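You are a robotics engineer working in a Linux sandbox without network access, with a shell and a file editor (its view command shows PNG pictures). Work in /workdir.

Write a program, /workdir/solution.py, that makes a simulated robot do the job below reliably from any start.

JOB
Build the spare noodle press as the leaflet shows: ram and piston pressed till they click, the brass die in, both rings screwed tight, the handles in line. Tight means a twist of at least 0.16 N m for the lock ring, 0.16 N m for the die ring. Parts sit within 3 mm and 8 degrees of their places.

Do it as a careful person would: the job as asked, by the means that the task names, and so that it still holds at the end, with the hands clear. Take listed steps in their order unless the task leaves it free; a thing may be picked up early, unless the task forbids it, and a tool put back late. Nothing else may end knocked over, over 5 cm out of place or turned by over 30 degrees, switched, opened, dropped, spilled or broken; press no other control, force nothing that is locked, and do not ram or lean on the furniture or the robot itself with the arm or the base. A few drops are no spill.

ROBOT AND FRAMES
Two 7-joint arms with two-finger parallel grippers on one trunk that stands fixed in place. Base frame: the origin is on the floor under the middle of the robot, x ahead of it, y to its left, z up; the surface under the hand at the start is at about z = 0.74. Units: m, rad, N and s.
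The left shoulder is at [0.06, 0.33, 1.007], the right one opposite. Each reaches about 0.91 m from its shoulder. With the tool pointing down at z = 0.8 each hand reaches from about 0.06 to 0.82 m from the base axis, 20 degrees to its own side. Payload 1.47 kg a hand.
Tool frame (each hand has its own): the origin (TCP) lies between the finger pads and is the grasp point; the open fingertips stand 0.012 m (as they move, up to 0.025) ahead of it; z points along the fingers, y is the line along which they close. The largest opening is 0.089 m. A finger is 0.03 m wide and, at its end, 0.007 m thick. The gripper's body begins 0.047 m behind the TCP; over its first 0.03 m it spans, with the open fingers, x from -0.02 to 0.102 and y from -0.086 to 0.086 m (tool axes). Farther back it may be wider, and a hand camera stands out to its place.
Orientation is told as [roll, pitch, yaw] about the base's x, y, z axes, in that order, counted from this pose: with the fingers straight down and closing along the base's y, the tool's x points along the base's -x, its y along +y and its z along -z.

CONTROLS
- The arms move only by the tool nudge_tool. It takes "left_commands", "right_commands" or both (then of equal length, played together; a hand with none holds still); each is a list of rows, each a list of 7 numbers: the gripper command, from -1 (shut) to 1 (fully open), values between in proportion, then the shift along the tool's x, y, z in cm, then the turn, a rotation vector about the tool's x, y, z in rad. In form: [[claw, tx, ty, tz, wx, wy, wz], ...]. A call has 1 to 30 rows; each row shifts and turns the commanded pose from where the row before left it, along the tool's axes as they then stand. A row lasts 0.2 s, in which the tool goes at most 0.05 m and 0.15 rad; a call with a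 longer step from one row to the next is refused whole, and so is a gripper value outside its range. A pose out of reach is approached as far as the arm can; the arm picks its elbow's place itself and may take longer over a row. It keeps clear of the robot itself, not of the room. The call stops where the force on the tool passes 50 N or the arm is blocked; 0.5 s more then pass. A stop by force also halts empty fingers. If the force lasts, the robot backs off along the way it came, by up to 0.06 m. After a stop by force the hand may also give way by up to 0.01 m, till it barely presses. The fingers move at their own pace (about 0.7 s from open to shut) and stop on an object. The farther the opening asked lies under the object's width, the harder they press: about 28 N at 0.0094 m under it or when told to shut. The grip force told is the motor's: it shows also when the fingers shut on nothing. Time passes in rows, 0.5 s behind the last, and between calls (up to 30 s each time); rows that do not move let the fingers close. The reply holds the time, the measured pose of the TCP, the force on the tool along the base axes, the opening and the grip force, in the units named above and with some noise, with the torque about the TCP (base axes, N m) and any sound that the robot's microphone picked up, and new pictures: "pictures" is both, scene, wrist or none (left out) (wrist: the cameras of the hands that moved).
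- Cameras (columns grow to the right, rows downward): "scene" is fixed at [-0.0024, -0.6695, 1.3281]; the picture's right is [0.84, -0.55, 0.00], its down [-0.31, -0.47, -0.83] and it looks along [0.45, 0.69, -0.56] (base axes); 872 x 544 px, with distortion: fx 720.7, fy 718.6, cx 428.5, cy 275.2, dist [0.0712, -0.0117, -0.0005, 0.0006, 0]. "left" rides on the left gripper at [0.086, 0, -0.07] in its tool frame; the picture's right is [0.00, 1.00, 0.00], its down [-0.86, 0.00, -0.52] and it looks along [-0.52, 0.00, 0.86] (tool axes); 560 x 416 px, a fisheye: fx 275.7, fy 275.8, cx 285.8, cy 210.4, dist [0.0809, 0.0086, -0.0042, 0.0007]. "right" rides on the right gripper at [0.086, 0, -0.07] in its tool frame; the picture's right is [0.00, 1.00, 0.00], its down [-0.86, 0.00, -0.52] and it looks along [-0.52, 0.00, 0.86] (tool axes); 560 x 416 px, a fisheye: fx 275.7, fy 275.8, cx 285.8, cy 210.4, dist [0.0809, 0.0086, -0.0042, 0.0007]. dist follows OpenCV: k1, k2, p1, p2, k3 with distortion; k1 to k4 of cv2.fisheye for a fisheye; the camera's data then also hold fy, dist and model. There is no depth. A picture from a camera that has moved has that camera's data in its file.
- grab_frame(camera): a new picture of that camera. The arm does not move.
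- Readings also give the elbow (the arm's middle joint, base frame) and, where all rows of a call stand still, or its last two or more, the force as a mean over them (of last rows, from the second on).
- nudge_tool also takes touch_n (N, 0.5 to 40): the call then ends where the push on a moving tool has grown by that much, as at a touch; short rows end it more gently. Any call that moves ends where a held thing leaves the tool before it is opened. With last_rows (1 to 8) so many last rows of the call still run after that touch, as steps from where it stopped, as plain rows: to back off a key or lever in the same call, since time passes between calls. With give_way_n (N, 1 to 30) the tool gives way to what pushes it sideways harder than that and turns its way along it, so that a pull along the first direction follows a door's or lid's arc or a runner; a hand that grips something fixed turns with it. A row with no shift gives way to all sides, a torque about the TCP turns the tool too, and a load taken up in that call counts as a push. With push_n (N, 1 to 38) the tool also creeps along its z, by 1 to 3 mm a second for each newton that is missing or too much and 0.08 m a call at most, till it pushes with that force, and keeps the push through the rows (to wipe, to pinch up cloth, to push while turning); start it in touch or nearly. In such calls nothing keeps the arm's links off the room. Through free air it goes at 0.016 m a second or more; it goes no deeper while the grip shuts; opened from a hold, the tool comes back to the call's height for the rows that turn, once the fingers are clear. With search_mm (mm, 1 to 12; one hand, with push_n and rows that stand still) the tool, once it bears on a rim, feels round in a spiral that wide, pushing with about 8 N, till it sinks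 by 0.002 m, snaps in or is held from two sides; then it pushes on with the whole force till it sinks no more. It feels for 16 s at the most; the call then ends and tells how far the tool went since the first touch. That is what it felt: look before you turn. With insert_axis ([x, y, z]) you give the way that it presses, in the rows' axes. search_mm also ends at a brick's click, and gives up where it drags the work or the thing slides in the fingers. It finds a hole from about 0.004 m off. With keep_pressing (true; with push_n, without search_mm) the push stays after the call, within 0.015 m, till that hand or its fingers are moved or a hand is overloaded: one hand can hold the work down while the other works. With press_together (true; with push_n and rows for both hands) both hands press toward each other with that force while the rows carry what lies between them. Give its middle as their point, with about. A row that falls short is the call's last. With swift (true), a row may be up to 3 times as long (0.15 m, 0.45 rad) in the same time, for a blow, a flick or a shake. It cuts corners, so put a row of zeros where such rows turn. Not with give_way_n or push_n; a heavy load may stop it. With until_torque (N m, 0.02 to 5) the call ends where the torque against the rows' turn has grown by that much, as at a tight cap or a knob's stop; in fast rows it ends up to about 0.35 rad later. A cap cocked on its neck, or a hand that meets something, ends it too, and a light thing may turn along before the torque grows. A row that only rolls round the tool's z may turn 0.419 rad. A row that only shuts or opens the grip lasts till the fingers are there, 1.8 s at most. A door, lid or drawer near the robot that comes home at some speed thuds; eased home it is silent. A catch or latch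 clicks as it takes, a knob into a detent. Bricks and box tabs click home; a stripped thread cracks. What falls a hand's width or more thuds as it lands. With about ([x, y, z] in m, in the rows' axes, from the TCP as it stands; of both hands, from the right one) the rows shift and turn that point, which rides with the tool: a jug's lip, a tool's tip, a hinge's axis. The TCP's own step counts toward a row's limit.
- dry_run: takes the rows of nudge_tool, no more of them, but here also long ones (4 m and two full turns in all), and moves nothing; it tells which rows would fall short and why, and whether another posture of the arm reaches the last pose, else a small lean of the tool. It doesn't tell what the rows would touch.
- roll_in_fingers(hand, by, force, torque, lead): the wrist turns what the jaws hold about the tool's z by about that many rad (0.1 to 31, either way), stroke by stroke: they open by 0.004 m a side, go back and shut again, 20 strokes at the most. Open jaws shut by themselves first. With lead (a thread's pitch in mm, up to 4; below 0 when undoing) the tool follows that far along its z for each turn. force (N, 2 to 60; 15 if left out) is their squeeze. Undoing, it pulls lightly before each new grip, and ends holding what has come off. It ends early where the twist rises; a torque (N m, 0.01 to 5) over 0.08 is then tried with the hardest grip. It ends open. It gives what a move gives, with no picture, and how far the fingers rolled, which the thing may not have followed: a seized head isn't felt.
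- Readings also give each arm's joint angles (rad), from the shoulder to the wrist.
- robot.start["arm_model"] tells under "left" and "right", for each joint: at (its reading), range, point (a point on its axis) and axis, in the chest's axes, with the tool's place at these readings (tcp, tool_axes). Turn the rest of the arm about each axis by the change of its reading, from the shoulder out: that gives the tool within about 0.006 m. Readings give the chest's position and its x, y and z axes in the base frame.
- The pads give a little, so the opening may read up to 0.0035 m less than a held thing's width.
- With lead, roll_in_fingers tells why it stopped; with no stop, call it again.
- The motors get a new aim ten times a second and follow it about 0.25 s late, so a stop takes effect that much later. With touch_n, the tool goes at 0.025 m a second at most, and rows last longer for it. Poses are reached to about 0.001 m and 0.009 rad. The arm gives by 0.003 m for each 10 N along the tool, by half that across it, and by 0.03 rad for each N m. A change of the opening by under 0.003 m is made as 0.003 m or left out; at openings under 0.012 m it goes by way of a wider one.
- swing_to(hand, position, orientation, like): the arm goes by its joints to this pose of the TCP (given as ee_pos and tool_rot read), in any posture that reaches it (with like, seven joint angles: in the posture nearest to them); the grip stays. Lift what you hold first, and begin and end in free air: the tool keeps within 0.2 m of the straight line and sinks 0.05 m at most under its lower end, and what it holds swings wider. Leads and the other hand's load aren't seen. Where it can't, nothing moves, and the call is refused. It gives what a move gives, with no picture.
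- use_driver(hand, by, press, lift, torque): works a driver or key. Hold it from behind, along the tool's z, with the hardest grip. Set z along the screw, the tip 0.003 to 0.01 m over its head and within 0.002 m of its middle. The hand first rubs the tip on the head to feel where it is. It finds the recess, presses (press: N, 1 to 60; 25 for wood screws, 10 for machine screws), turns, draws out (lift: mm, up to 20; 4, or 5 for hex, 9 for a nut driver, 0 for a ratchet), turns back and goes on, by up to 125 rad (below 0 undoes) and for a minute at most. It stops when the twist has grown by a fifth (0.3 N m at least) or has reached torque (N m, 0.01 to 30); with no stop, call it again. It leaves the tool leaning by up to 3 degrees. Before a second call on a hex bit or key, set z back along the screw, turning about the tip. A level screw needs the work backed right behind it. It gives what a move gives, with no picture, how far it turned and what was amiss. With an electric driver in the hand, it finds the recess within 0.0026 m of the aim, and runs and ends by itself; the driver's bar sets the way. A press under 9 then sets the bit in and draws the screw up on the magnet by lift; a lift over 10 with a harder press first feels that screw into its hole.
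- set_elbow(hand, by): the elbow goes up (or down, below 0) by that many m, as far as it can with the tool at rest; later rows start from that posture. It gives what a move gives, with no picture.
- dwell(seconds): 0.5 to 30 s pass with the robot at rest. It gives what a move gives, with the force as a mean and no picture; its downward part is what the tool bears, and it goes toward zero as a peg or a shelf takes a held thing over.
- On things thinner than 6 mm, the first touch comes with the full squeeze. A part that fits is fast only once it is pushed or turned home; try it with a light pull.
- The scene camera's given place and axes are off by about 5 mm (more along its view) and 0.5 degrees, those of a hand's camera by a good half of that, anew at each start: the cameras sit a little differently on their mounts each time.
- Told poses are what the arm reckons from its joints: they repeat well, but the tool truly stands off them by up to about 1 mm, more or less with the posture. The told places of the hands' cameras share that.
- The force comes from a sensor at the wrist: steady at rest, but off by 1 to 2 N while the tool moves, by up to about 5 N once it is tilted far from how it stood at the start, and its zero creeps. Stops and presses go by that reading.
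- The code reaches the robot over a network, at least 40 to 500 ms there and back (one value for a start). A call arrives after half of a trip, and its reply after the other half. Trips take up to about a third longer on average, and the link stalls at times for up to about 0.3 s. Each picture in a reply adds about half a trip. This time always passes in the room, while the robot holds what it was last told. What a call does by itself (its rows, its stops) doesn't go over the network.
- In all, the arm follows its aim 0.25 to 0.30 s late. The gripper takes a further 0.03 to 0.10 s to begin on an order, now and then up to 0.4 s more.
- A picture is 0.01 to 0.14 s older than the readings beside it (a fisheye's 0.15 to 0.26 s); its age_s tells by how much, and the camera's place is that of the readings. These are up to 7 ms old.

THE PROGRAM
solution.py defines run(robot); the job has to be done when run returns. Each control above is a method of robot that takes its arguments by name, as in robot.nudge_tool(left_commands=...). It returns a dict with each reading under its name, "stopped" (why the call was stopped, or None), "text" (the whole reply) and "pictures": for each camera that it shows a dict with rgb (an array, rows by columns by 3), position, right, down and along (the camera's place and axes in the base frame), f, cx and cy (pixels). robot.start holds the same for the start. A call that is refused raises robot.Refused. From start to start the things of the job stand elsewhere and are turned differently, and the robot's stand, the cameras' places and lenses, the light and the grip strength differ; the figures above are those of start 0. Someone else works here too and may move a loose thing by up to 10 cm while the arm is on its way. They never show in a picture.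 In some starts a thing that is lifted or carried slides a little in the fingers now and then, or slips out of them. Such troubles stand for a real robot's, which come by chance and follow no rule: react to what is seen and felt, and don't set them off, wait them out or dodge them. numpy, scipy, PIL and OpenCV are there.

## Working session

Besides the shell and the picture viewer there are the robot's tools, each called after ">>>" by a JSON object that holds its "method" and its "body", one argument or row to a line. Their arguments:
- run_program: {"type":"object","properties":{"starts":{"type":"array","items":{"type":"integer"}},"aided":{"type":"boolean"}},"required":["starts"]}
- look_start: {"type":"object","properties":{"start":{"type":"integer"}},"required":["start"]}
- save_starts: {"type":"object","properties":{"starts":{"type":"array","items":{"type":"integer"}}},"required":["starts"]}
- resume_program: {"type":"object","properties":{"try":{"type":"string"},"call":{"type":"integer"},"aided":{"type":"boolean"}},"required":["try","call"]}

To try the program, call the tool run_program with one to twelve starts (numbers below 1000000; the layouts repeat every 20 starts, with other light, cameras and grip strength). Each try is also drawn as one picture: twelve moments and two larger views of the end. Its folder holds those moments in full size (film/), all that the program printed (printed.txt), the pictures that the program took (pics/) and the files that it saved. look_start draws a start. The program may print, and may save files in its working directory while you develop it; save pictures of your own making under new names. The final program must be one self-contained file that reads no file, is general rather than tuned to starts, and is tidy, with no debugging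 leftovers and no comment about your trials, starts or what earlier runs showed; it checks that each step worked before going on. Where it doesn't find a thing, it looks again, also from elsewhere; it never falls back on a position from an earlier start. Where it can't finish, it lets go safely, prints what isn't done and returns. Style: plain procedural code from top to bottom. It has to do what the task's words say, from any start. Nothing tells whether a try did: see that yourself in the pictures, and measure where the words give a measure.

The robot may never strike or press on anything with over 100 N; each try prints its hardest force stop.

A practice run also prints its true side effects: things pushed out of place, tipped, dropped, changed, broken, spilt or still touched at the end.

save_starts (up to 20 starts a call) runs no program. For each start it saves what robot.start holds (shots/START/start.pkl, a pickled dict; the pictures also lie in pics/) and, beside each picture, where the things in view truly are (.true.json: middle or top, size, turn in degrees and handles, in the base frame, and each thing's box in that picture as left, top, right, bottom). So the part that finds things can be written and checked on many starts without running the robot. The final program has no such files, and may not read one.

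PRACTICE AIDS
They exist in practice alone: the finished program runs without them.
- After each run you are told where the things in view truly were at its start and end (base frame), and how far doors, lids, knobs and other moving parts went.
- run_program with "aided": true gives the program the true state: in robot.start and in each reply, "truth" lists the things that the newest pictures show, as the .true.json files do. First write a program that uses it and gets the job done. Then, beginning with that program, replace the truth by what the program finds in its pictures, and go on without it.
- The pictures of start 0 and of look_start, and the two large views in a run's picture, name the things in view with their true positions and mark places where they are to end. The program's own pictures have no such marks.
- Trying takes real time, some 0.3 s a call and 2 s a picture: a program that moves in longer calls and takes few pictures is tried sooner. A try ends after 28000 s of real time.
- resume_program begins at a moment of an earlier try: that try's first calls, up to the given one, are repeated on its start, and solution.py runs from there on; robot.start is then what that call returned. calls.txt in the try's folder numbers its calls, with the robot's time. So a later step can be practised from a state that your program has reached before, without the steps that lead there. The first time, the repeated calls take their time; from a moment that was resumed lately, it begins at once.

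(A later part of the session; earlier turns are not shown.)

```bash
cd /workdir/dev; cat p1_head.py p2_motion.py
```

```text
"""Builds the noodle press of the leaflet with two arms.

The hand cameras calibrate themselves on the table's pattern and survey the table.
Each part is then looked at closely, picked up, measured in the fingers, set on the
press by feel and checked. One hand pinches the handles in line while the other
screws a ring tight. After a mishap the hands let go, look again and redo the step.

A pose is a pair (position, rotation matrix) in the base frame. A part's pose has
its origin in the middle of its foot, z along its axis and x along a handle.
"""
from types import SimpleNamespace

import cv2
import numpy as np
from scipy import ndimage
from scipy.optimize import least_squares
from scipy.spatial.transform import Rotation

TABLE = 0.74
AREA = ((0.15, -0.62), (0.9, 1.2))  # corner and size of the searched part of the table
UP = np.array([0.0, 0.0, 1.0])
SIDE = {'left': 1, 'right': -1}
OTHER = {'left': 'right', 'right': 'left'}
TOOL_DOWN = np.diag([-1.0, 1.0, -1.0])
FULL_OPENING = 0.089
LINE_OF_SIGHT = np.array([[0.028, 0, 0.005, 0.012], [0.047, 0, -0.02, 0.012]])  # spheres between camera and grasp
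PARKED_JOINTS = [-0.45, -0.65, 0.0, 2.46, 0.0, 1.34, -2.15]

# In the leaflet's order. width: between the fingers; grip: the TCP's height over the foot.
# The foot's height over the table as the part meets the press, is let go, and is home.
PARTS = {
    'pale': dict(radius=0.034, height=0.018, width=0.066, grip=0.025, meets=0.0, stops=0.0, home=0.0),
    'ram': dict(radius=0.014, height=0.100, width=0.028, grip=0.096, meets=0.018, stops=0.007, home=0.006),
    'piston': dict(radius=0.015, height=0.016, width=0.030, grip=0.028, meets=0.106, stops=0.105, home=0.098),
    'barrel': dict(radius=0.026, height=0.104, width=0.037, grip=0.102, meets=0.114, stops=0.018, home=0.018),
    'dark': dict(radius=0.034, height=0.018, width=0.066, grip=0.025, meets=0.122, stops=0.052, home=0.024),
    'sleeve': dict(radius=0.023, height=0.038, width=0.046, grip=0.043, meets=0.122, stops=0.042, home=0.042),
    'lock': dict(radius=0.0245, height=0.016, width=0.049, grip=0.026, meets=0.122, stops=0.086, home=0.086),
    'die': dict(radius=0.019, height=0.015, width=0.038, grip=0.031, meets=0.122, stops=0.116, home=0.116),
    'cap': dict(radius=0.024, height=0.022, width=0.048, grip=0.030, meets=0.131, stops=0.118, home=0.118),
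}
TITLES = {'pale': 'pale handle', 'dark': 'dark handle', 'lock': 'lock ring', 'die': 'brass die', 'cap': 'die ring'}
HANDLES = ('pale', 'dark')
SNAP_FITS = ('ram', 'piston')
REVERSIBLE = ('dark', 'sleeve', 'lock')
FLIPPABLE = ('piston', 'die', 'cap')
# how far from its foot a lying part is taken, so that the other hand can take its top
WAISTS = {'ram': 0.028, 'piston': -0.008, 'barrel': 0.028, 'sleeve': 0.011, 'lock': 0.008, 'die': 0.008, 'cap': 0.011}
TORQUES = {'lock': 0.5, 'cap': 0.26}  # the die ring's stays well under the lock ring's, which it would undo
THREAD_PITCH = 0.003
THREAD_TRAVEL = 0.006
NUDGES = [(0, 0), (-1, 0), (1, 0), (0, 1), (0, -1), (-2, 0), (2, 0)]  # where to try a part that meets a rim
ATTEMPTS = 8

# cylinders from the foot up: bottom, top, radius, bore
SHAPES = {
    'pale': [(0, 0.006, 0.033, 0), (0.006, 0.018, 0.033, 0.0142)],
    'ram': [(0, 0.092, 0.014, 0), (0.092, 0.100, 0.0055, 0)],
    'piston': [(0, 0.009, 0.0149, 0.0057), (0.009, 0.013, 0.0149, 0), (0.013, 0.016, 0.0134, 0)],
    'barrel': [(0, 0.006, 0.026, 0.0155), (0.006, 0.104, 0.0185, 0.0155)],
    'dark': [(0, 0.018, 0.033, 0.0192)],
    'sleeve': [(0, 0.038, 0.023, 0.019)],
    'lock': [(0, 0.016, 0.0245, 0.019)],
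    'die': [(0, 0.006, 0.015, 0), (0.006, 0.015, 0.019, 0)],
    'cap': [(0, 0.018, 0.024, 0.0195), (0.018, 0.022, 0.024, 0.013)],
}
# distances from a handle's middle, and its half width there
HANDLE_SHAPE = ([0.0, 0.02, 0.03, 0.057, 0.085, 0.13], [0.033, 0.030, 0.026, 0.017, 0.014, 0.013])
# log(red / green), log(blue / green) and log brightness, all counted from the table's
COLOURS = {
    'pale': (0.33, -0.11, 0.39), 'ram': (0.46, -0.30, 0.2), 'piston': (0.19, 0.17, -0.59),
    'barrel': (0.18, 0.14, 0.0), 'dark': (0.53, 0.03, -0.21), 'sleeve': (0.21, 0.12, 0.54),
    'lock': (1.11, 0.19, -0.1), 'die': (0.46, -0.77, 0.0), 'cap': (-0.61, -0.72, -0.08),
    'paper': (0.22, 0.12, 0.7),
}
ACROSS = np.arange(-30, 30.1, 0.5)  # pixels across a contour at which edges are sought
SHARP = 0.38  # the least mean edge strength of a part that is really there

# stations of the left hand, mirrored for the right: x, y, z and the bearing of the camera
SURVEY = [(0.58, 0.0, 1.04, 3.5), (0.58, 0.24, 1.04, 3.85), (0.36, 0.24, 1.04, 3.85), (0.36, 0.0, 1.04, 3.5)]
SWEEP = [(0.44, 0.1, 1.04, -0.5), (0.48, 0.04, 1.0, 1.05), (0.44, 0.1, 0.92, 1.05), (0.47, 0.04, 0.92, -0.5),
         (0.46, 0.08, 0.92, -2.1)]
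ELSEWHERE = [(0.34, 0.1, 1.0, -0.3), (0.36, 0.4, 1.0, -1.6), (0.64, 0.38, 1.04, 3.6), (0.66, 0.2, 1.08, 3.3),
             (0.48, 0.12, 0.98, 3.6)]


class Mishap(Exception):
    """A step did not go as planned, and may be tried again."""


class Impasse(Exception):
    """The job can't be finished."""


def title(name):
    return 'the ' + TITLES.get(name, name)


# ---------------------------------------------------------------- geometry

def spin(vector):
    return Rotation.from_rotvec(vector).as_matrix()


def turn_between(rot_from, rot_to):
    return Rotation.from_matrix(rot_to @ rot_from.T).as_rotvec()


def align(axis, goal):
    """The least turn that brings this axis to the goal."""
    normal = np.cross(axis, goal)
    return spin(normal / (np.linalg.norm(normal) + 1e-12) * np.arccos(np.clip(np.dot(axis, goal), -1, 1)))


def wrap(angle):
    return (angle + np.pi) % (2 * np.pi) - np.pi


def bearing(vector):
    return np.arctan2(vector[1], vector[0])


def level(angle):
    return np.array([np.cos(angle), np.sin(angle), 0.0])


def at_height(pos, z):
    return np.array([pos[0], pos[1], z])


def apart(a, b):
    return np.hypot(a[0] - b[0], a[1] - b[1])


def relative(frame, pose):
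    return frame[1].T @ (pose[0] - frame[0]), frame[1].T @ pose[1]


def absolute(frame, pose):
    return frame[0] + frame[1] @ pose[0], frame[1] @ pose[1]


def middle_of(name, pose):
    return pose[0] + PARTS[name]['height'] / 2 * pose[1][:, 2]


def is_lying(pose):
    return bool(abs(pose[1][2, 2]) < 0.7)


def tool_rot(side, pitch=0.0, roll=0.0):
    """Fingers down with the camera at this bearing, then leant about the tool's y and x."""
    return spin(UP * (side + np.pi)) @ TOOL_DOWN @ spin([0, pitch, 0]) @ spin([roll, 0, 0])


def camera_side(rot):
    return bearing(rot[:, 1]) + np.pi / 2


# ---------------------------------------------------------------- moving the arms

def measured(w, hand):
    rot = Rotation.from_euler('xyz', w.reply[hand + '_tool_rot']).as_matrix() @ TOOL_DOWN
    return np.array(w.reply[hand + '_ee_pos']), rot


def joints(w, hand):
    return list(w.reply[hand + '_joint angles'])


def finger_gap(w, hand):
    return w.reply[hand + '_finger_gap']


def command(w, control, **arguments):
    """Calls one of the robot's controls and listens for a click. Returns why it stopped, or None."""
    try:
        w.reply = control(**arguments)
    except w.robot.Refused as refusal:
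        log('TROUBLE refused', arguments if len(str(arguments)) < 300 else '', refusal)  # DBG
        return f'refused: {refusal}'
    lines = w.reply['text'].splitlines()
    w.clicked = w.clicked or any(line.startswith('heard') and 'snap' in line for line in lines)
    return w.reply['stopped'] or next((line for line in lines if 'out of reach' in line), None)


def play(w, hand, poses, **options):
    """Takes the tool through these poses, a row each. Returns why it stopped, or None."""
    for first in range(0, len(poses), 30):
        pos, rot = w.aim[hand]
        rows = []
        for next_pos, next_rot in poses[first:first + 30]:
            row = [w.claw[hand], *(100 * rot.T @ (next_pos - pos)), *(rot.T @ turn_between(rot, next_rot))]
            rows.append([float(value) for value in row])
            pos, rot = next_pos, next_rot
        stopped = command(w, w.robot.nudge_tool, **{hand + '_commands': rows}, **options)
        w.aim[hand] = measured(w, hand) if stopped or 'push_n' in options else (pos, rot)
        if stopped and 'touch_n' not in options and 'push_n' not in options:  # DBG
            show(w, hand, 'STOP ' + stopped[:120])  # DBG
        if stopped:
            return stopped
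    return None


def line(start, goal, step=0.04, swivel=0.0):
    """Poses from start to goal; swivel is the share of the turn that is about the vertical."""
    rest = turn_between(start[1], spin(-swivel * UP) @ goal[1])
    count = max(np.linalg.norm(goal[0] - start[0]) / step, (abs(swivel) + np.linalg.norm(rest)) / 0.14)
    count = max(1, int(np.ceil(count - 1e-6)))
    return [(start[0] + t * (goal[0] - start[0]), spin(t * swivel * UP) @ spin(t * rest) @ start[1])
            for t in np.arange(1, count + 1) / count]


def move(w, hand, pos, rot=None, step=0.04, **options):
    goal = (np.array(pos, float), w.aim[hand][1] if rot is None else rot)
    return play(w, hand, line(w.aim[hand], goal, step), **options)


def rise(w, hand, height, step=0.03):
    return move(w, hand, w.aim[hand][0] + height * UP, step=step)


def swing(w, hand, pos, rot, like):
    """Goes by the joints to this pose, in the posture nearest to these joint angles."""
    angles = Rotation.from_matrix(rot @ TOOL_DOWN).as_euler('xyz')
    stopped = command(w, w.robot.swing_to, hand=hand, position=pos.tolist(), orientation=angles.tolist(), like=like)
    w.aim[hand] = measured(w, hand) if stopped else (pos, rot)


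def settle(w, hand):
    """In free air, removes the error that stops and pushes leave between aim and tool."""
    pos, rot = measured(w, hand)
    aim_pos, aim_rot = w.aim[hand]
    if np.linalg.norm(pos - aim_pos) > 0.02:
        w.aim[hand] = (pos, rot)
        raise Mishap(f'the {hand} arm fell short')
    if np.linalg.norm(pos - aim_pos) > 0.0009 or np.linalg.norm(turn_between(rot, aim_rot)) > 0.01:
        swing(w, hand, aim_pos, aim_rot, joints(w, hand))


def claw_for(opening):
    return float(np.clip(2 * opening / FULL_OPENING - 1, -1, 1))


def set_fingers(w, hand, opening):
    """Sets the opening (0 shuts with full force) and returns the gap that results."""
    w.claw[hand] = claw_for(opening)
    play(w, hand, [w.aim[hand]])
    return finger_gap(w, hand)


def shoulder(hand):
    return np.array([0.06, 0.33 * SIDE[hand], 1.007])


def to_wrist(hand, pos, rot):
    return pos - 0.247 * rot[:, 2] - shoulder(hand)


def stretch(hand, pos, rot):
    """Distance from the shoulder to the wrist; the arm is straight at 0.725."""
    return np.linalg.norm(to_wrist(hand, pos, rot))


def headroom(hand, pos, rot):
    """How far the arm can lift the tool from this pose."""
    x, y, z = to_wrist(hand, pos, rot)
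    return np.sqrt(max(0.0, 0.695 ** 2 - x ** 2 - y ** 2)) - z


def wrist_twist(hand, pos, rot):
    """How far the camera is turned from pointing away from the shoulder."""
    return wrap(camera_side(rot) - bearing(pos - shoulder(hand)))


def best_swivel(w, hand, pos, rot):
    """The turn about the vertical to this pose that keeps the last joint in its range."""
    now_pos, now_rot = w.aim[hand]
    joint = joints(w, hand)[6]
    arm_turn = bearing(pos - shoulder(hand)) - bearing(now_pos - shoulder(hand))
    least = wrap(camera_side(rot) - camera_side(now_rot))
    return min(least + 2 * np.pi * np.arange(-1, 2), key=lambda turn: abs(joint + SIDE[hand] * (turn - arm_turn)))


# ---------------------------------------------------------------- keeping clear of things

def hand_spheres(opening):
    """The hand as rows of x, y, z and radius in the tool frame."""
    half = opening / 2
    side = [(0.009, half + 0.004, 0.016, 0.006), (-0.009, half + 0.004, 0.016, 0.006),
            (0, half + 0.006, -0.008, 0.015), (0, half + 0.022, -0.06, 0.022), (0, 0.03, -0.12, 0.045)]
    middle = [(0, 0, -0.075, 0.028), (0, 0, -0.19, 0.055), (0, 0, -0.25, 0.07),
              (0.086, 0, -0.072, 0.024), (0.05, 0, -0.11, 0.02)]
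    return np.array(side + [(x, -y, z, r) for x, y, z, r in side] + middle)


def part_spheres(name, pose):
    """A part as rows of x, y, z and radius in the frame that its pose is given in."""
    part = PARTS[name]
    if name in HANDLES:
        along = np.linspace(-0.12, 0.12, 17)
        points = np.outer(along, [1, 0, 0]) + part['height'] / 2 * UP
        radii = np.interp(abs(along), *HANDLE_SHAPE)
    else:
        inset = min(0.01, part['height'] / 2)
        points = np.outer(np.linspace(inset, part['height'] - inset, 5), UP)
        radii = np.full(5, part['radius'])
    return np.c_[pose[0] + points @ pose[1].T, radii]


def posts(w, without=()):
    """Everything on the table as upright posts: rows of x, y, top and radius."""
    rows = [w.scenery]
    for name, pose in w.parts.items():
        if name not in without:
            top = PARTS[name]['radius'] if is_lying(pose) else min(0.01, PARTS[name]['height'] / 2)
            rows.append(part_spheres(name, pose) + [0, 0, top, 0])
    return np.vstack(rows)


def gaps_to(spheres, pose, obstacles):
    """For each sphere at this pose and each post near it, how far its centre is beside and above the post."""
    centres = pose[0] + spheres[:, :3] @ pose[1].T
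    near = obstacles[np.hypot(*(obstacles[:, :2] - pose[0][:2]).T) < 0.3]
    return np.linalg.norm(centres[:, None, :2] - near[:, :2], axis=2) - near[:, 3], centres[:, 2:] - near[:, 2]


def clearance(spheres, pose, obstacles):
    beside, above = gaps_to(spheres, pose, obstacles)
    return (np.where(above > 0, np.hypot(np.maximum(beside, 0), above), beside) - spheres[:, 3:]).min(initial=0.1)


def lift_needed(spheres, pose, obstacles):
    beside, above = gaps_to(spheres, pose, obstacles)
    overlap = (spheres[:, 3:] + 0.02) ** 2 - np.maximum(beside, 0) ** 2
    return (np.sqrt(np.maximum(overlap, 0)) - above)[overlap > 0].max(initial=0)


def plan_route(w, hand, goal, opening):
    """Poses from over the tool to over the goal. A load goes no higher than the things in the way ask for."""
    start, spheres = w.aim[hand], hand_spheres(opening)
    low, cruise = sorted([start[0][2], goal[0][2]])
    if holds_load(w, hand):
        spheres, cruise = np.vstack([spheres, part_spheres(w.load.name, w.load.pose)]), low
    obstacles, half_turn = posts(w), best_swivel(w, hand, *goal) / 2
    first, last = (at_height(start[0], low), start[1]), (at_height(goal[0], low), goal[1])
    routes = []
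    for detour in (0.0, 0.08, 0.16):
        via = ((first[0] + last[0]) / 2 - [detour, 0, 0], spin(half_turn * UP) @ start[1])
        across = [first] + line(first, via, swivel=half_turn) + line(via, last, swivel=half_turn)
        needed = ndimage.maximum_filter1d([lift_needed(spheres, pose, obstacles) for pose in across], 3)
        lifts = np.maximum(needed, np.r_[start[0][2], [cruise] * (len(across) - 2), goal[0][2]] - low)
        lifts = (lifts - 0.025 * abs(np.subtract.outer(range(len(lifts)), range(len(lifts))))).max(axis=1)
        lifts = np.minimum(lifts, np.maximum(needed, [headroom(hand, *pose) for pose in across]))
        across = [(pos + lift * UP, rot) for (pos, rot), lift in zip(across, lifts)]
        too_far = max(0, max(stretch(hand, *pose) for pose in across) - 0.71) + max(0, 0.25 - via[0][0])
        routes.append((lifts.max() + detour + 50 * too_far, across))
    return min(routes, key=lambda route: route[0])[1]


def holds_load(w, hand):
    return w.load is not None and w.load.hand == hand


def travel(w, hand, pos, rot, opening=None):
    """Goes up, across and down to this pose; the fingers take the opening, if one is given, on the way."""
    goal = (np.array(pos, float), rot)
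    route = plan_route(w, hand, goal, max(finger_gap(w, hand), opening or 0)) + [goal]
    stopped = route[0][0][2] > w.aim[hand][0][2] + 0.002 and move(w, hand, *route[0])
    if not stopped:
        w.claw[hand] = w.claw[hand] if opening is None else claw_for(opening)
        legs = zip([w.aim[hand]] + route[1:], route[1:])
        stopped = play(w, hand, [pose for start, end in legs for pose in line(start, end, 0.048)])
    if stopped:
        raise Mishap(f'the {hand} hand did not get on its way: {stopped}')
    settle(w, hand)


def parked(hand):
    return np.array([0.32, 0.46 * SIDE[hand], 1.02]), tool_rot(-1.7 * SIDE[hand])


def is_parked(w, hand):
    return np.linalg.norm(w.aim[hand][0] - parked(hand)[0]) < 0.02


def park(w, hand):
    """Takes an empty hand out of the way, and brings its arm back to a posture that is far from the joints' ends."""
    if not is_parked(w, hand):
        travel(w, hand, *parked(hand), FULL_OPENING)
    if abs(np.subtract(joints(w, hand), PARKED_JOINTS)).max() > 0.5:
        log('  reposture', hand, np.round(joints(w, hand), 1))  # DBG
        swing(w, hand, *parked(hand), PARKED_JOINTS)


def take_over(w, hand):
    """Leaves the table to this hand; it is parked first if its elbow has drifted aside or its wrist has flipped."""
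    park(w, OTHER[hand])
    if abs(joints(w, hand)[2]) > 1.2 or abs(joints(w, hand)[4]) > 2.0:
        park(w, hand)
```

```bash
cd /workdir/dev; cat p7_pick.py
```

```text
# ---------------------------------------------------------------- picking up and putting down

def pose_merit(hand, pos, rot, spheres, obstacles):
    """Rates a hand pose by its room, the arm's stretch, the tool's lean and the wrist's twist."""
    reach = max(stretch(hand, pos, rot), stretch(hand, pos + 0.12 * UP, rot))
    lean = np.arccos(np.clip(-rot[2, 2], -1, 1)) + abs(rot[2, 1])
    room = clearance(spheres, (pos, rot), obstacles)
    return (0.3 * min(room, 0.025) + 4 * min(room - 0.005, 0) - 0.02 * reach - 0.1 * max(0, reach - 0.66)
            - 5 * max(0, reach - 0.7) - 0.03 * lean - 0.01 * max(0, abs(wrist_twist(hand, pos, rot)) - 2.0))


def grasp_point(name, pose, rot):
    """Where the TCP goes to take this part with the tool turned so."""
    if is_lying(pose):
        pads = pose[0] + WAISTS[name] * pose[1][:, 2]
        height = max(pads[2] + 0.014, TABLE + 0.002 + abs(rot[2]) @ [0.012, 0.03, 0.023])
        return pads + (height - pads[2]) / rot[2, 2] * rot[:, 2]
    grip = PARTS[name]['grip'] - 0.005 * (name == 'die' and pose[1][2, 2] < 0)  # its wide part is then the lower
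    pads = middle_of(name, pose) + (grip - PARTS[name]['height'] / 2 - 0.018) * UP
    return pads - 0.018 * rot[:, 2] + 0.012 * abs(rot[2, 0]) * UP


def plan_grasp(w, name, ignored=None):
    """The best grasp of a part, unlike those that met something: merit, hand, the tool's turn and the opening."""
    pose = w.parts[name]
    leans = [(pitch, 0) for pitch in (0, 0.2, -0.2, 0.35, -0.35)]
    if name in HANDLES:
        sides = bearing(pose[1][:, 0]) + np.array([0, np.pi])
    elif is_lying(pose):
        sides = [bearing(-pose[1][:, 2])]
        leans = [(pitch, roll) for pitch in (0, 0.2, -0.2, 0.35, -0.35, -0.55) for roll in (0, 0.2, -0.2, 0.35, -0.35)]
    else:
        sides = np.radians(np.arange(0, 360, 15))
    obstacles, options = posts(w, without=[name, ignored]), []
    for spare in (0.022, 0.011):
        opening = min(FULL_OPENING, PARTS[name]['width'] + spare)
        for rot in (tool_rot(side, *lean) for side in sides for lean in leans):
            pos = grasp_point(name, pose, rot)
            tried = sum(apart(pos, place) < 0.02 and abs(rot[:, 1] @ turn[:, 1]) > 0.9 and opening == width
                        for place, turn, width in w.blocked)
            merit = 0.5 * spare - 0.1 * tried + 0.5 * min(0, clearance(LINE_OF_SIGHT, (pos, rot), obstacles))
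            options += [(merit + pose_merit(hand, pos, rot, hand_spheres(opening), obstacles), hand, rot, opening)
                        for hand in SIDE]
    return max(options, key=lambda option: option[0])


def end_for_end(name, pose):
    """The other way in which a lying part might point."""
    middle = pose[0] + (0.046 if name == 'ram' else PARTS[name]['height'] / 2) * pose[1][:, 2]
    turn = spin(np.pi * UP)
    return middle + turn @ (pose[0] - middle), turn @ pose[1]


def tell_ends_apart(w, name):
    """Looks at a lying part from the side, where its two ends differ most."""
    pose = w.parts[name]
    middle, stations = middle_of(name, pose), []
    for hand in SIDE:
        for side in bearing(pose[1][:, 2]) + np.array([0.5, -0.5]) * np.pi:
            shift = 0.06 * np.cos(side - bearing(shoulder(hand) - middle)) + 0.02
            pos = middle + 0.12 * UP + shift * level(side)
            for rot in (tool_rot(side, pitch) for pitch in (0.0, 0.3, -0.3)):
                stations.append((pose_merit(hand, pos, rot, hand_spheres(FULL_OPENING), posts(w)), hand, pos, rot))
    _, hand, pos, rot = max(stations, key=lambda station: station[0])
    take_over(w, hand)
    travel(w, hand, pos, rot, FULL_OPENING)
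    view = look(w, hand)
    like, ways = likeness(view, name), []
    for guess in (pose, end_for_end(name, pose)):
        seen, edges = fit([view], name, guess, on_table(name, guess, 0.004))
        tip = seen[0] + circle(0.002, PARTS[name]['height'] - 0.003) @ seen[1].T
        ways.append((edges + 0.2 * (name == 'ram') * sample(like, project(view, tip)).mean(), seen))
    log('  ends', [round(float(m), 2) for m, _ in ways])  # DBG
    w.parts[name] = track(w, view, name, max(ways, key=lambda way: way[0])[1])


def way_up(w, view, name):
    """The pose of a standing part, upright or upside down as this view shows it; the die's step is a faint edge."""
    ways = []
    for pos, rot in resting_poses(name)[:2]:
        guess = (at_height(w.parts[name][0], 0) + pos, rot)
        pose, edges = fit([view], name, guess, on_table(name, guess, 0.004), w.parts)
        ways.append((edges + 0.09 * (name == 'die' and rot[2, 2] < 0), pose))
    log('  way up', [round(float(m), 2) for m, _ in ways])  # DBG
    return max(ways, key=lambda way: way[0])[1]


def shut_on(w, hand, name, pose):
    """Grips a part and returns where the pads have brought it: midway between them, and square to them."""
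    if abs(set_fingers(w, hand, 0) - PARTS[name]['width']) > 0.004:
        show(w, hand, 'missed')  # DBG
        raise Mishap('the fingers missed ' + title(name))
    local = relative(measured(w, hand), pose)
    axis = local[1][:, 0 if name in HANDLES else 2]
    turn = align(axis, axis * [1, 0, 1] / np.hypot(axis[0], axis[2])) @ local[1]
    return absolute(measured(w, hand), (local[0] * [1, 0, 1], turn))


def take_load(w, hand, name, view, pose):
    """Notes a part's pose in the fingers, and how a free fit sees it there, to tell a slide from later."""
    looks = fit([view], name, pose, in_fingers(view.tool[1]))[0]
    w.parts.pop(name, None)
    w.load = SimpleNamespace(name=name, hand=hand, pose=relative(view.tool, pose), looks=relative(view.tool, looks))


def still_held(w):
    return abs(finger_gap(w, w.load.hand) - PARTS[w.load.name]['width']) < 0.006


def check_load(w, view):
    """Makes sure that the part is still held, and follows it if it slid; depth is the least sure in one view."""
    load = w.load
    seen, edges = fit([view], load.name, absolute(view.tool, load.looks), in_fingers(view.tool[1], 1.5))
    seen = relative(view.tool, seen)
    shift, turn = seen[0] - load.looks[0], turn_between(load.looks[1], seen[1])
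    sight = middle_of(load.name, seen) - view.camera.offset
    sideways = np.cross(middle_of(load.name, seen) - middle_of(load.name, load.looks), sight / np.linalg.norm(sight))
    log('  load', load.name, 'edges %.2f side %.1f' % (edges, 1000 * np.linalg.norm(sideways)), 1000 * shift, turn, 'err', error(w, load.name, absolute(view.tool, load.pose)))  # DBG
    if edges < SHARP - 0.04 or not still_held(w):
        raise Mishap(title(load.name) + ' is no longer well held')
    if np.linalg.norm(sideways) > 0.001 or np.linalg.norm(shift) > 0.0035 or np.linalg.norm(turn) > 0.07:
        load.pose, load.looks = (load.pose[0] + shift, spin(turn) @ load.pose[1]), seen
        log('  SLID', load.name, 'err', error(w, load.name, absolute(view.tool, load.pose)))  # DBG


def pick_up(w, name):
    _, hand, rot, opening = plan_grasp(w, name)
    log('plan', name, hand, 'merit %.3f room %.3f stretch %.3f twist %.2f lean %.2f roll %.2f open %.3f' % (_, clearance(hand_spheres(opening), (grasp_point(name, w.parts[name], rot), rot), posts(w, [name])), stretch(hand, grasp_point(name, w.parts[name], rot), rot), wrist_twist(hand, w.parts[name][0], rot), np.arccos(np.clip(-rot[2, 2], -1, 1)), rot[2, 1], opening))  # DBG
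    take_over(w, hand)
    travel(w, hand, grasp_point(name, w.parts[name], rot) + 0.09 * UP, rot, opening)
    view = look(w, hand)
    if name in FLIPPABLE and not is_lying(w.parts[name]) and w.parts[name][0][2] < TABLE + 0.03:
        w.parts[name] = way_up(w, view, name)
    pose = track(w, view, name, w.parts[name])
    rot = spin(turn_between(w.parts[name][1], pose[1])[2] * UP) @ rot
    w.parts[name], pos = pose, grasp_point(name, pose, rot)
    if move(w, hand, pos + 0.05 * UP, rot) or move(w, hand, pos, step=0.005, touch_n=6):
        show(w, hand, 'met')  # DBG
        w.blocked.append((pos, rot, opening))
        raise Mishap('the fingers met something near ' + title(name))
    held = shut_on(w, hand, name, track(w, look(w, hand), name, pose, 0.002))
    held = (held[0] + (pose[0][2] - held[0][2]) / rot[2, 2] * rot[:, 2], held[1])
    view = look(w, hand)
    take_load(w, hand, name, view, fit([view], name, held, on_table(name, held, 0.0015), w.parts)[0])
    log('  held', name, 'err', error(w, name, absolute(view.tool, w.load.pose)))  # DBG
    show(w, hand, 'gripped')  # DBG
    if rise(w, hand, 0.045, step=0.015):
        raise Mishap(title(name) + ' was lost as it was lifted')


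def holding_pose(w, foot, side, axis=UP):
    """The tool pose, with the camera at this bearing, that holds the load with this foot and axis."""
    offset, turn = w.load.pose
    rot = align(tool_rot(side) @ turn[:, 2], axis) @ tool_rot(side)
    return foot - rot @ offset, rot


def resting_hold(w, place, side):
    """The tool pose that has the load on the table, as it is held, with its middle over this place."""
    part = PARTS[w.load.name]
    axis = tool_rot(side) @ w.load.pose[1][:, 2]
    if is_lying(w.load.pose):
        axis, height = level(bearing(axis)), part['radius']
    else:
        axis, height = np.sign(axis[2]) * UP, part['height'] / 2
    return holding_pose(w, at_height(place, TABLE + height) - part['height'] / 2 * axis, side, axis)


def let_go(w, hand):
    set_fingers(w, hand, finger_gap(w, hand) + 0.02)
    if holds_load(w, hand):
        w.load = None


def put_down(w, place, side):
    name, hand = w.load.name, w.load.hand
    pos, rot = resting_hold(w, place, side)
    travel(w, hand, pos + 0.04 * UP, rot)
    move(w, hand, pos - 0.008 * UP, step=0.004, touch_n=3)
    show(w, hand, 'set down')  # DBG
    w.parts[name] = absolute((pos, rot), w.load.pose)
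    let_go(w, hand)
    rise(w, hand, 0.09)


def room_at(w, points):
    """How far these points lie within the bare table."""
    return sample(w.room, ((points[..., :2] - AREA[0]) / 0.01)[..., ::-1])


def put_aside(w):
    """Sets the load down on a roomy spot."""
    hand, obstacles = w.load.hand, posts(w)
    spheres = np.vstack([hand_spheres(FULL_OPENING), part_spheres(w.load.name, w.load.pose)])
    spots, options = table_grid((0.28, -0.39), (0.37, 0.79), 0.03).reshape(-1, 3), []
    for spot in spots[room_at(w, spots) > 0.04]:
        alone = min([0.14] + [apart(spot, pose[0]) for pose in w.parts.values()])
        for side in camera_side(w.aim[hand][1]) + np.arange(4) * np.pi / 2:
            merit = pose_merit(hand, *resting_hold(w, spot, side), spheres, obstacles)
            options.append((merit + 0.1 * alone - 0.02 * apart(spot, w.aim[hand][0]), spot, side))
    if not options:
        raise Impasse('there is no room on the table')
    put_down(w, *max(options, key=lambda option: option[0])[1:])


def make_room(w, name):
    """If a part is hemmed in, puts aside the loose part that is most in the way."""
    merit = plan_grasp(w, name)[0]
    if merit < -0.015:
        near = [other for other, pose in w.parts.items()
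                if other != name and other not in w.built and apart(pose[0], w.parts[name][0]) < 0.2]
        gains = [(min(plan_grasp(w, name, other)[0], plan_grasp(w, other)[0]) - merit, other) for other in near]
        log('TROUBLE cramped', name, '%.3f' % merit, [(round(g, 3), o) for g, o in gains])  # DBG
        if gains and max(gains)[0] > 0.012:
            pick_up(w, max(gains)[1])
            put_aside(w)


# ---------------------------------------------------------------- turning a part over

def reach_across(w, hand, pos, side):
    """Tips the tool, with its camera at this bearing, till it points at the other hand from this place."""
    travel(w, hand, [0.47, 0.18 * SIDE[hand], 1.0], tool_rot(side / 2))
    if move(w, hand, pos, spin([-SIDE[hand] * np.pi / 2, 0, 0]) @ tool_rot(side)):
        raise Mishap(f'the {hand} hand was stopped as it reached across')
    show(w, hand, 'across')  # DBG


def point_down(w, hand):
    """Backs off a tool that reaches across, and points it down again."""
    if w.aim[hand][1][2, 2] > -0.7:
        move(w, hand, w.aim[hand][0] - 0.1 * w.aim[hand][1][:, 2], step=0.025)
        move(w, hand, [0.45, 0.22 * SIDE[hand], 1.02], tool_rot(0.6 * SIDE[hand]))
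        show(w, hand, 'down again')  # DBG


def hand_over(w):
    """Offers a part that was lying or upside down so that the other hand can take it by its top."""
    name, giver, lying = w.load.name, w.load.hand, is_lying(w.load.pose)
    taker, foot = OTHER[giver], np.array([0.47, 0.0, 0.97])
    axis = UP if lying else level(SIDE[taker] * np.pi / 2)
    reach_across(w, giver, foot + [0, 0.02 * SIDE[giver], 0.03], SIDE[giver] * np.pi / 2)
    rot = align(w.aim[giver][1] @ w.load.pose[1][:, 2], axis) @ w.aim[giver][1]
    if move(w, giver, foot - rot @ w.load.pose[0], rot):
        raise Mishap(title(name) + ' was lost as it was turned')
    grip, opening = PARTS[name]['grip'] + 0.006 * (lying and name in SNAP_FITS), PARTS[name]['width'] + 0.024
    if lying:
        travel(w, taker, foot + (grip + 0.06) * axis, tool_rot(np.pi), opening)
    else:
        set_fingers(w, taker, opening)
        reach_across(w, taker, foot + (grip + 0.06) * axis, 0.0)
    view = look(w, taker)
    pose, edges = fit([view], name, bodies(w)[name], in_fingers(w.aim[giver][1], 1.5))
    log('  offered edges %.2f' % edges, 1000 * (pose[0] - foot), 'err', error(w, name, pose))  # DBG
    target = pose[0] + grip * pose[1][:, 2]
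    if edges < SHARP - 0.06 or not still_held(w) or move(w, taker, target, step=0.005, touch_n=6):
        show(w, taker, 'not taken')  # DBG
        raise Mishap(title(name) + ' could not be handed over')
    pose = relative(measured(w, taker), shut_on(w, taker, name, pose))
    show(w, taker, 'taken')  # DBG
    let_go(w, giver)
    w.load = SimpleNamespace(name=name, hand=taker, pose=pose, looks=pose)
    point_down(w, giver)
    park(w, giver)
    point_down(w, taker)
    view = look(w, taker)
    pose, edges = fit([view], name, bodies(w)[name], in_fingers(view.tool[1], 1.5))
    log('  taken edges %.2f' % edges, 'err', error(w, name, pose))  # DBG
    take_load(w, taker, name, view, pose)
```

```bash
cd /workdir/dev; cat p8_build.py
```

```text
# ---------------------------------------------------------------- the place to build

def holder_pose(centre, end):
    return at_height(centre + 0.112 * level(end), TABLE + 0.032), tool_rot(end, pitch=-0.44)


def plan_holder(centre, direction, obstacles):
    """The best hand and end to hold the handles by: merit, hand, bearing of that end."""
    options = []
    for end in (direction, direction + np.pi):
        pos, rot = holder_pose(centre, end)
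        room = min(clearance(hand_spheres(0.07), (pos - back * rot[:, 2], rot), obstacles) for back in (0, 0.08))
        for hand in SIDE:
            own_side = np.cos(end - bearing(shoulder(hand) - centre))
            options.append((min(room, 0.015) - 0.05 * max(0, 0.6 - own_side) + 0.002 * own_side, hand, end))
    return max(options)


def site_faults(w, centre, direction):
    """By how much a site lacks reach, or room to hold the press, to screw on it and to take the other parts."""
    body = part_spheres('pale', (centre, spin(direction * UP)))
    above = np.array([[0, 0, 0.15, 0.11], [0, 0, 0.22, 0.11]])
    lacks = [0.012 - plan_holder(centre, direction, w.scenery)[0],
             0.01 - clearance(above, (centre, np.eye(3)), w.scenery),
             max(apart(centre, shoulder(hand)) for hand in SIDE) - 0.59,
             0.004 - (room_at(w, body[3:-3]) - body[3:-3, 3]).min()]
    for name, pose in w.parts.items():
        if name != 'pale':
            around = part_spheres(name, pose)
            if name == 'dark' or is_lying(pose):
                across = np.cross(UP, pose[1][:, 0 if name == 'dark' else 2]) * (PARTS[name]['width'] / 2 + 0.014)
                fingers = grasp_point(name, pose, TOOL_DOWN) + [across, -across]
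                around = np.vstack([around, np.c_[fingers, [0.012, 0.012]]])
                lacks.append(0.085 - min(apart(centre, finger) for finger in fingers))
            gaps = np.linalg.norm(around[:, None, :2] - body[:, :2], axis=2) - around[:, 3:] - body[:, 3]
            lacks += [2 * (0.012 - gaps.min()), 0.085 - apart(centre, pose[0])]
    return np.maximum(lacks, 0).sum()


def free_sites(w):
    """The places and directions in which the pale handle can be laid down: cost, centre, direction."""
    obstacles, sites = posts(w, without=['pale']), []
    for direction in np.radians(np.arange(0, 180, 15)):
        turn = spin(direction * UP)
        for centre in table_grid((0.32, -0.16), (0.25, 0.33), 0.02).reshape(-1, 3):
            body = part_spheres('pale', (centre, turn))
            room = min((room_at(w, body) - body[:, 3]).min() + 0.002,
                       clearance(body - [*centre, 0], (centre, np.eye(3)), obstacles),
                       clearance(hand_spheres(0.086), (centre + 0.025 * UP, tool_rot(direction)), obstacles))
            if room > 0.006:
                cost = site_faults(w, centre, direction) + 0.01 * apart(centre, (0.45, 0)) - 0.1 * min(room, 0.03)
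                sites.append((cost, centre, direction))
    return sites


def choose_site(w):
    """Moves the pale handle to where both arms can work on it, unless it lies well already."""
    centre, turn = w.parts['pale']
    present = site_faults(w, centre, bearing(turn[:, 0]))
    log('site faults %.4f' % present)  # DBG
    if present > 0.002 and any(cost < present - 0.006 for cost, _, _ in free_sites(w)):
        make_room(w, 'pale')
        pick_up(w, 'pale')
        _, centre, direction = min(free_sites(w), key=lambda site: site[0], default=(0, centre, bearing(turn[:, 0])))
        log('new site', _, centre, direction)  # DBG
        hand = w.load.hand
        side = min(direction, direction + np.pi, key=lambda side: abs(wrist_twist(hand, centre, tool_rot(side))))
        put_down(w, centre, side)
        w.parts['pale'] = track(w, look(w, hand), 'pale', w.parts['pale'])


# ---------------------------------------------------------------- putting parts on

def foot_height(w):
    return bodies(w)[w.load.name][0][2] - TABLE


def lower(w):
    """Lowers the load by feel; tells whether it went down to where it is let go."""
    hand, part = w.load.hand, PARTS[w.load.name]
    goal = part['stops'] - 0.006 * (w.load.name != 'dark')
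    for force in (3, 3, 6, 6, 6):
        before = foot_height(w)
        move(w, hand, w.aim[hand][0] + (goal - before) * UP, step=0.004, touch_n=force)
        show(w, hand, 'lower %s foot %.4f' % (w.load.name, foot_height(w)))  # DBG
        if not still_held(w):
            raise Mishap(title(w.load.name) + ' left the fingers')
        if foot_height(w) < part['stops'] + 0.0035:
            return True
        if force > 3 and before - foot_height(w) < 0.0015:
            break
    return foot_height(w) < min(part['stops'] + 0.006, part['meets'] - 0.012)


def press_home(w):
    """Feels for the load's seat, pushes it straight down and eases off; tells whether it clicked."""
    hand = w.load.hand
    for push in (dict(push_n=20, search_mm=3), dict(push_n=22), dict(push_n=26, search_mm=3)):
        if not w.clicked:
            play(w, hand, [w.aim[hand]] * 8, insert_axis=(-w.aim[hand][1][2]).tolist(), **push)
            show(w, hand, 'press foot %.4f' % foot_height(w))  # DBG
    rise(w, hand, 0.0002 * w.reply[hand + '_contact_force'][2], step=0.002)
    return w.clicked


def placing_side(w):
    """The camera's bearing that suits the arm best for putting the load on; a handle goes on in line."""
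    name, hand = w.load.name, w.load.hand
    centre, turn = w.parts['pale']
    sides = bearing(turn[:, 0]) + np.radians([0, 180] if name in HANDLES else np.arange(0, 360, 15))
    spheres, obstacles = hand_spheres(PARTS[name]['width'] + 0.02), posts(w, without=w.built)
    merits = [pose_merit(hand, *holding_pose(w, centre + PARTS[name]['stops'] * UP, side), spheres, obstacles)
              - 0.001 * abs(wrap(side - camera_side(w.aim[hand][1]))) for side in sides]
    return sides[np.argmax(merits)]


def put_on(w):
    """Measures load and press in one picture and lowers the load; where it meets a rim, tries a little aside."""
    name, hand, side = w.load.name, w.load.hand, placing_side(w)
    meets = PARTS[name]['meets']
    aside = 0.07 * level(side + np.pi / 2) if name in HANDLES else -0.025 * level(side)
    for ahead, across in NUDGES:
        travel(w, hand, *holding_pose(w, w.parts['pale'][0] + (meets + 0.03) * UP + aside, side))
        view = look(w, hand)
        check_load(w, view)
        track_press(w, view)
        foot = w.parts['pale'][0] + 0.0013 * (ahead * level(side) + across * level(side + np.pi / 2))
        if move(w, hand, *holding_pose(w, foot + (meets + 0.01) * UP, side), step=0.02):
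            raise Mishap(title(name) + ' was lost over the press')
        settle(w, hand)
        if DEBUG > 1: look(w, hand); log('  over', name, relative_error(w, name))  # DBG
        if lower(w) and (name not in SNAP_FITS or press_home(w)):
            let_go(w, hand)
            move(w, hand, at_height(w.aim[hand][0], 0.93))
            return
        log('TROUBLE rim', name, '%.4f' % foot_height(w))  # DBG
        rise(w, hand, meets + 0.03 - foot_height(w), step=0.01)
    raise Mishap(title(name) + ' does not go on')


def hover(w, hand, opening):
    """Brings a hand over the press, where its camera sees it well."""
    centre = w.parts['pale'][0]
    travel(w, hand, at_height(centre, 0.94), tool_rot(bearing(centre - shoulder(hand)) + 1.5), opening)


def fell_into_place(w, name):
    """Looks on the press for a part that got away. One that has yet to click is left there to be taken again."""
    hand = min(SIDE, key=lambda hand: apart(w.parts['pale'][0], shoulder(hand)))
    take_over(w, hand)
    hover(w, hand, FULL_OPENING)
    loose = name in SNAP_FITS and not w.clicked
    height = PARTS[name]['stops' if loose else 'home']
    if not sits_on_press(w, look(w, hand), name, height):
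        return False
    w.parts[name] = (w.parts['pale'][0] + height * UP, np.eye(3))
    return True


def fetch(w, name):
    """Takes a part in the fingers, right way up."""
    if is_lying(w.parts[name]) and name not in REVERSIBLE:
        tell_ends_apart(w, name)
    make_room(w, name)
    pick_up(w, name)
    if bodies(w)[name][1][2, 2] < 0.7:
        hand_over(w)


def add_part(w, name, again):
    """Puts the next part on the press, and sees that it sits there."""
    on_press = again and name not in w.parts and 'pale' in w.parts and fell_into_place(w, name)
    if not on_press and (again or name not in w.parts or 'pale' not in w.parts):
        seek(w, name)
    if not on_press and len(w.built) == 1:
        choose_site(w)
    if not on_press or (name in SNAP_FITS and not w.clicked):
        fetch(w, name)
        hand, w.clicked = w.load.hand, False
        put_on(w)
        if not sits_on_press(w, look(w, hand), name, PARTS[name]['home']):
            raise Mishap(title(name) + ' does not sit on the press')
    w.built[name], w.clicked = PARTS[name]['home'], False
    place_press(w, *w.parts['pale'])


# ---------------------------------------------------------------- screwing

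def pinch_handles(w):
    """Pinches both handles at one end, which brings them in line; returns the hand that holds them."""
    centre, turn = w.parts['dark']
    _, hand, end = plan_holder(centre, bearing(turn[:, 0]), posts(w, without=w.built))
    take_over(w, hand)
    pos, rot = holder_pose(centre, end)
    travel(w, hand, pos - 0.09 * rot[:, 2], rot, 0.07)
    if move(w, hand, pos, step=0.005, touch_n=6) or not 0.024 < set_fingers(w, hand, 0) < 0.034:
        show(w, hand, 'not holding')  # DBG
        raise Mishap('the handles could not be pinched in line')
    show(w, hand, 'holding')  # DBG
    return hand


def turn_ring(w, hand, name, angle):
    """Turns a ring in the fingers and notes how far down its thread it is; tells whether it came tight."""
    stopped = command(w, w.robot.roll_in_fingers, hand=hand, by=angle, force=20, torque=TORQUES[name],
                      lead=float(np.sign(angle) * 1000 * THREAD_PITCH))
    show(w, hand, 'rolled %s' % w.reply.get('fingers rolled', list(w.reply)))  # DBG
    w.aim[hand], w.claw[hand] = measured(w, hand), claw_for(finger_gap(w, hand))
    sunk = np.sign(angle) * abs(w.reply.get('fingers rolled', 0)) / (2 * np.pi) * THREAD_PITCH
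    w.built[name] = np.clip(w.built[name] - sunk, PARTS[name]['home'] - THREAD_TRAVEL, PARTS[name]['home'])
    place_press(w, *w.parts['pale'])
    if stopped and 'torque asked for' not in stopped:
        raise Mishap(f'{title(name)} stopped turning: {stopped}')
    return bool(stopped)


def screw(w, name, again):
    """One hand holds the handles in line while the other screws a ring tight."""
    if again:
        seek(w, name)
    holder = pinch_handles(w)
    hand = OTHER[holder]
    hover(w, hand, PARTS[name]['width'] + 0.014)
    track_press(w, look(w, hand))
    start = w.parts[name][0] + (PARTS[name]['grip'] - 0.002) * UP
    if move(w, hand, at_height(start, 0.93)) or move(w, hand, start, step=0.005, touch_n=6):
        raise Mishap('the fingers met something near ' + title(name))
    if not any(turn_ring(w, hand, name, 20) for _ in range(3)):
        raise Mishap(title(name) + ' does not come tight')
    if PARTS[name]['home'] - w.built[name] < 0.7 * THREAD_TRAVEL:
        turn_ring(w, hand, name, -10)
        raise Mishap(title(name) + ' jammed before it was down')
    move(w, hand, at_height(w.aim[hand][0], 0.94))
    withdraw(w, holder)
    view = look(w, hand)
    track_press(w, view)
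    if not sits_on_press(w, view, name, w.built[name]):
        raise Mishap(title(name) + ' does not sit on the press')
    log('  line %.1f' % np.degrees(turn_between(handle_turn(w, view, 'pale', 0.08), w.parts['dark'][1])[2]))  # DBG
    if abs(turn_between(handle_turn(w, view, 'pale', 0.08), w.parts['dark'][1])[2]) > 0.1:
        raise Mishap('the handles are not in line')
    park(w, holder)


# ---------------------------------------------------------------- the job

def withdraw(w, hand):
    """Opens a hand and backs it out along its fingers."""
    let_go(w, hand)
    pos, rot = w.aim[hand]
    if rot[2, 2] < -0.7 and not is_parked(w, hand):
        move(w, hand, pos - np.clip(headroom(hand, pos, rot), 0.01, 0.09) * rot[:, 2], step=0.02)


def clear_hands(w):
    """Puts down what is held and parks both hands; an arm that is stuck at a joint's end swings free."""
    if w.load is not None and not still_held(w):
        w.load = None
    for hand in sorted(SIDE, key=lambda hand: (holds_load(w, hand), w.aim[hand][1][2, 2])):
        if not holds_load(w, hand):
            withdraw(w, hand)
        point_down(w, hand)
    if w.load is not None:
        park(w, OTHER[w.load.hand])
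        put_aside(w)
    for hand in SIDE:
        try:
            park(w, hand)
        except Mishap:
            rise(w, hand, min(1.04 - w.aim[hand][0][2], headroom(hand, *w.aim[hand])))
            swing(w, hand, *parked(hand), PARKED_JOINTS)


def persist(w, step, name=None):
    """Does a step; after a mishap it clears the hands and has the step look again and start anew."""
    for attempt in range(ATTEMPTS):
        try:
            if attempt:
                clear_hands(w)
            return step(w, name, attempt > 0)
        except Mishap as mishap:
            print(f'Mishap: {mishap}')
            log('TROUBLE', str(mishap)[:100], w.reply['time'], truth_of(w, name))  # DBG
    raise Impasse('one mishap follows another')


def get_ready(w, name, again):
    survey(w, PARTS, calibrate_cameras(w))


def stand_clear(w, name, again):
    for hand in SIDE:
        park(w, hand)


def give_up(w, impasse, steps):
    """Tells what isn't done, and lets go safely."""
    undone = [('put on ' if step is add_part else 'tighten ') + title(name) for step, name in steps if name]
    print(f'Stopping, as {impasse}. Not done: {", ".join(undone) or "move the hands clear"}.')
    try:
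        clear_hands(w)
        stand_clear(w, None, True)
    except (Mishap, Impasse) as trouble:
        print(f'The hands could not be put away: {trouble}')


def run(robot):
    w = SimpleNamespace(robot=robot, reply=robot.start, aim={}, claw={}, cameras={}, parts={}, built={'pale': 0.0},
                        load=None, clicked=False, scenery=np.zeros((0, 4)), room=None, blocked=[])
    for hand in SIDE:
        w.aim[hand], w.claw[hand], w.cameras[hand] = measured(w, hand), 1.0, told_camera(w, hand)
    steps = [(get_ready, None), (add_part, 'ram'), (add_part, 'piston'), (add_part, 'barrel'), (add_part, 'dark'),
             (add_part, 'sleeve'), (add_part, 'lock'), (screw, 'lock'), (add_part, 'die'), (add_part, 'cap'),
             (screw, 'cap'), (stand_clear, None)]
    for done, (step, name) in enumerate(steps):
        try:
            persist(w, step, name)
        except Impasse as impasse:
            give_up(w, impasse, steps[done:])
            dump(w)  # DBG
            return
    print('The noodle press is built.')
    dump(w)  # DBG
```

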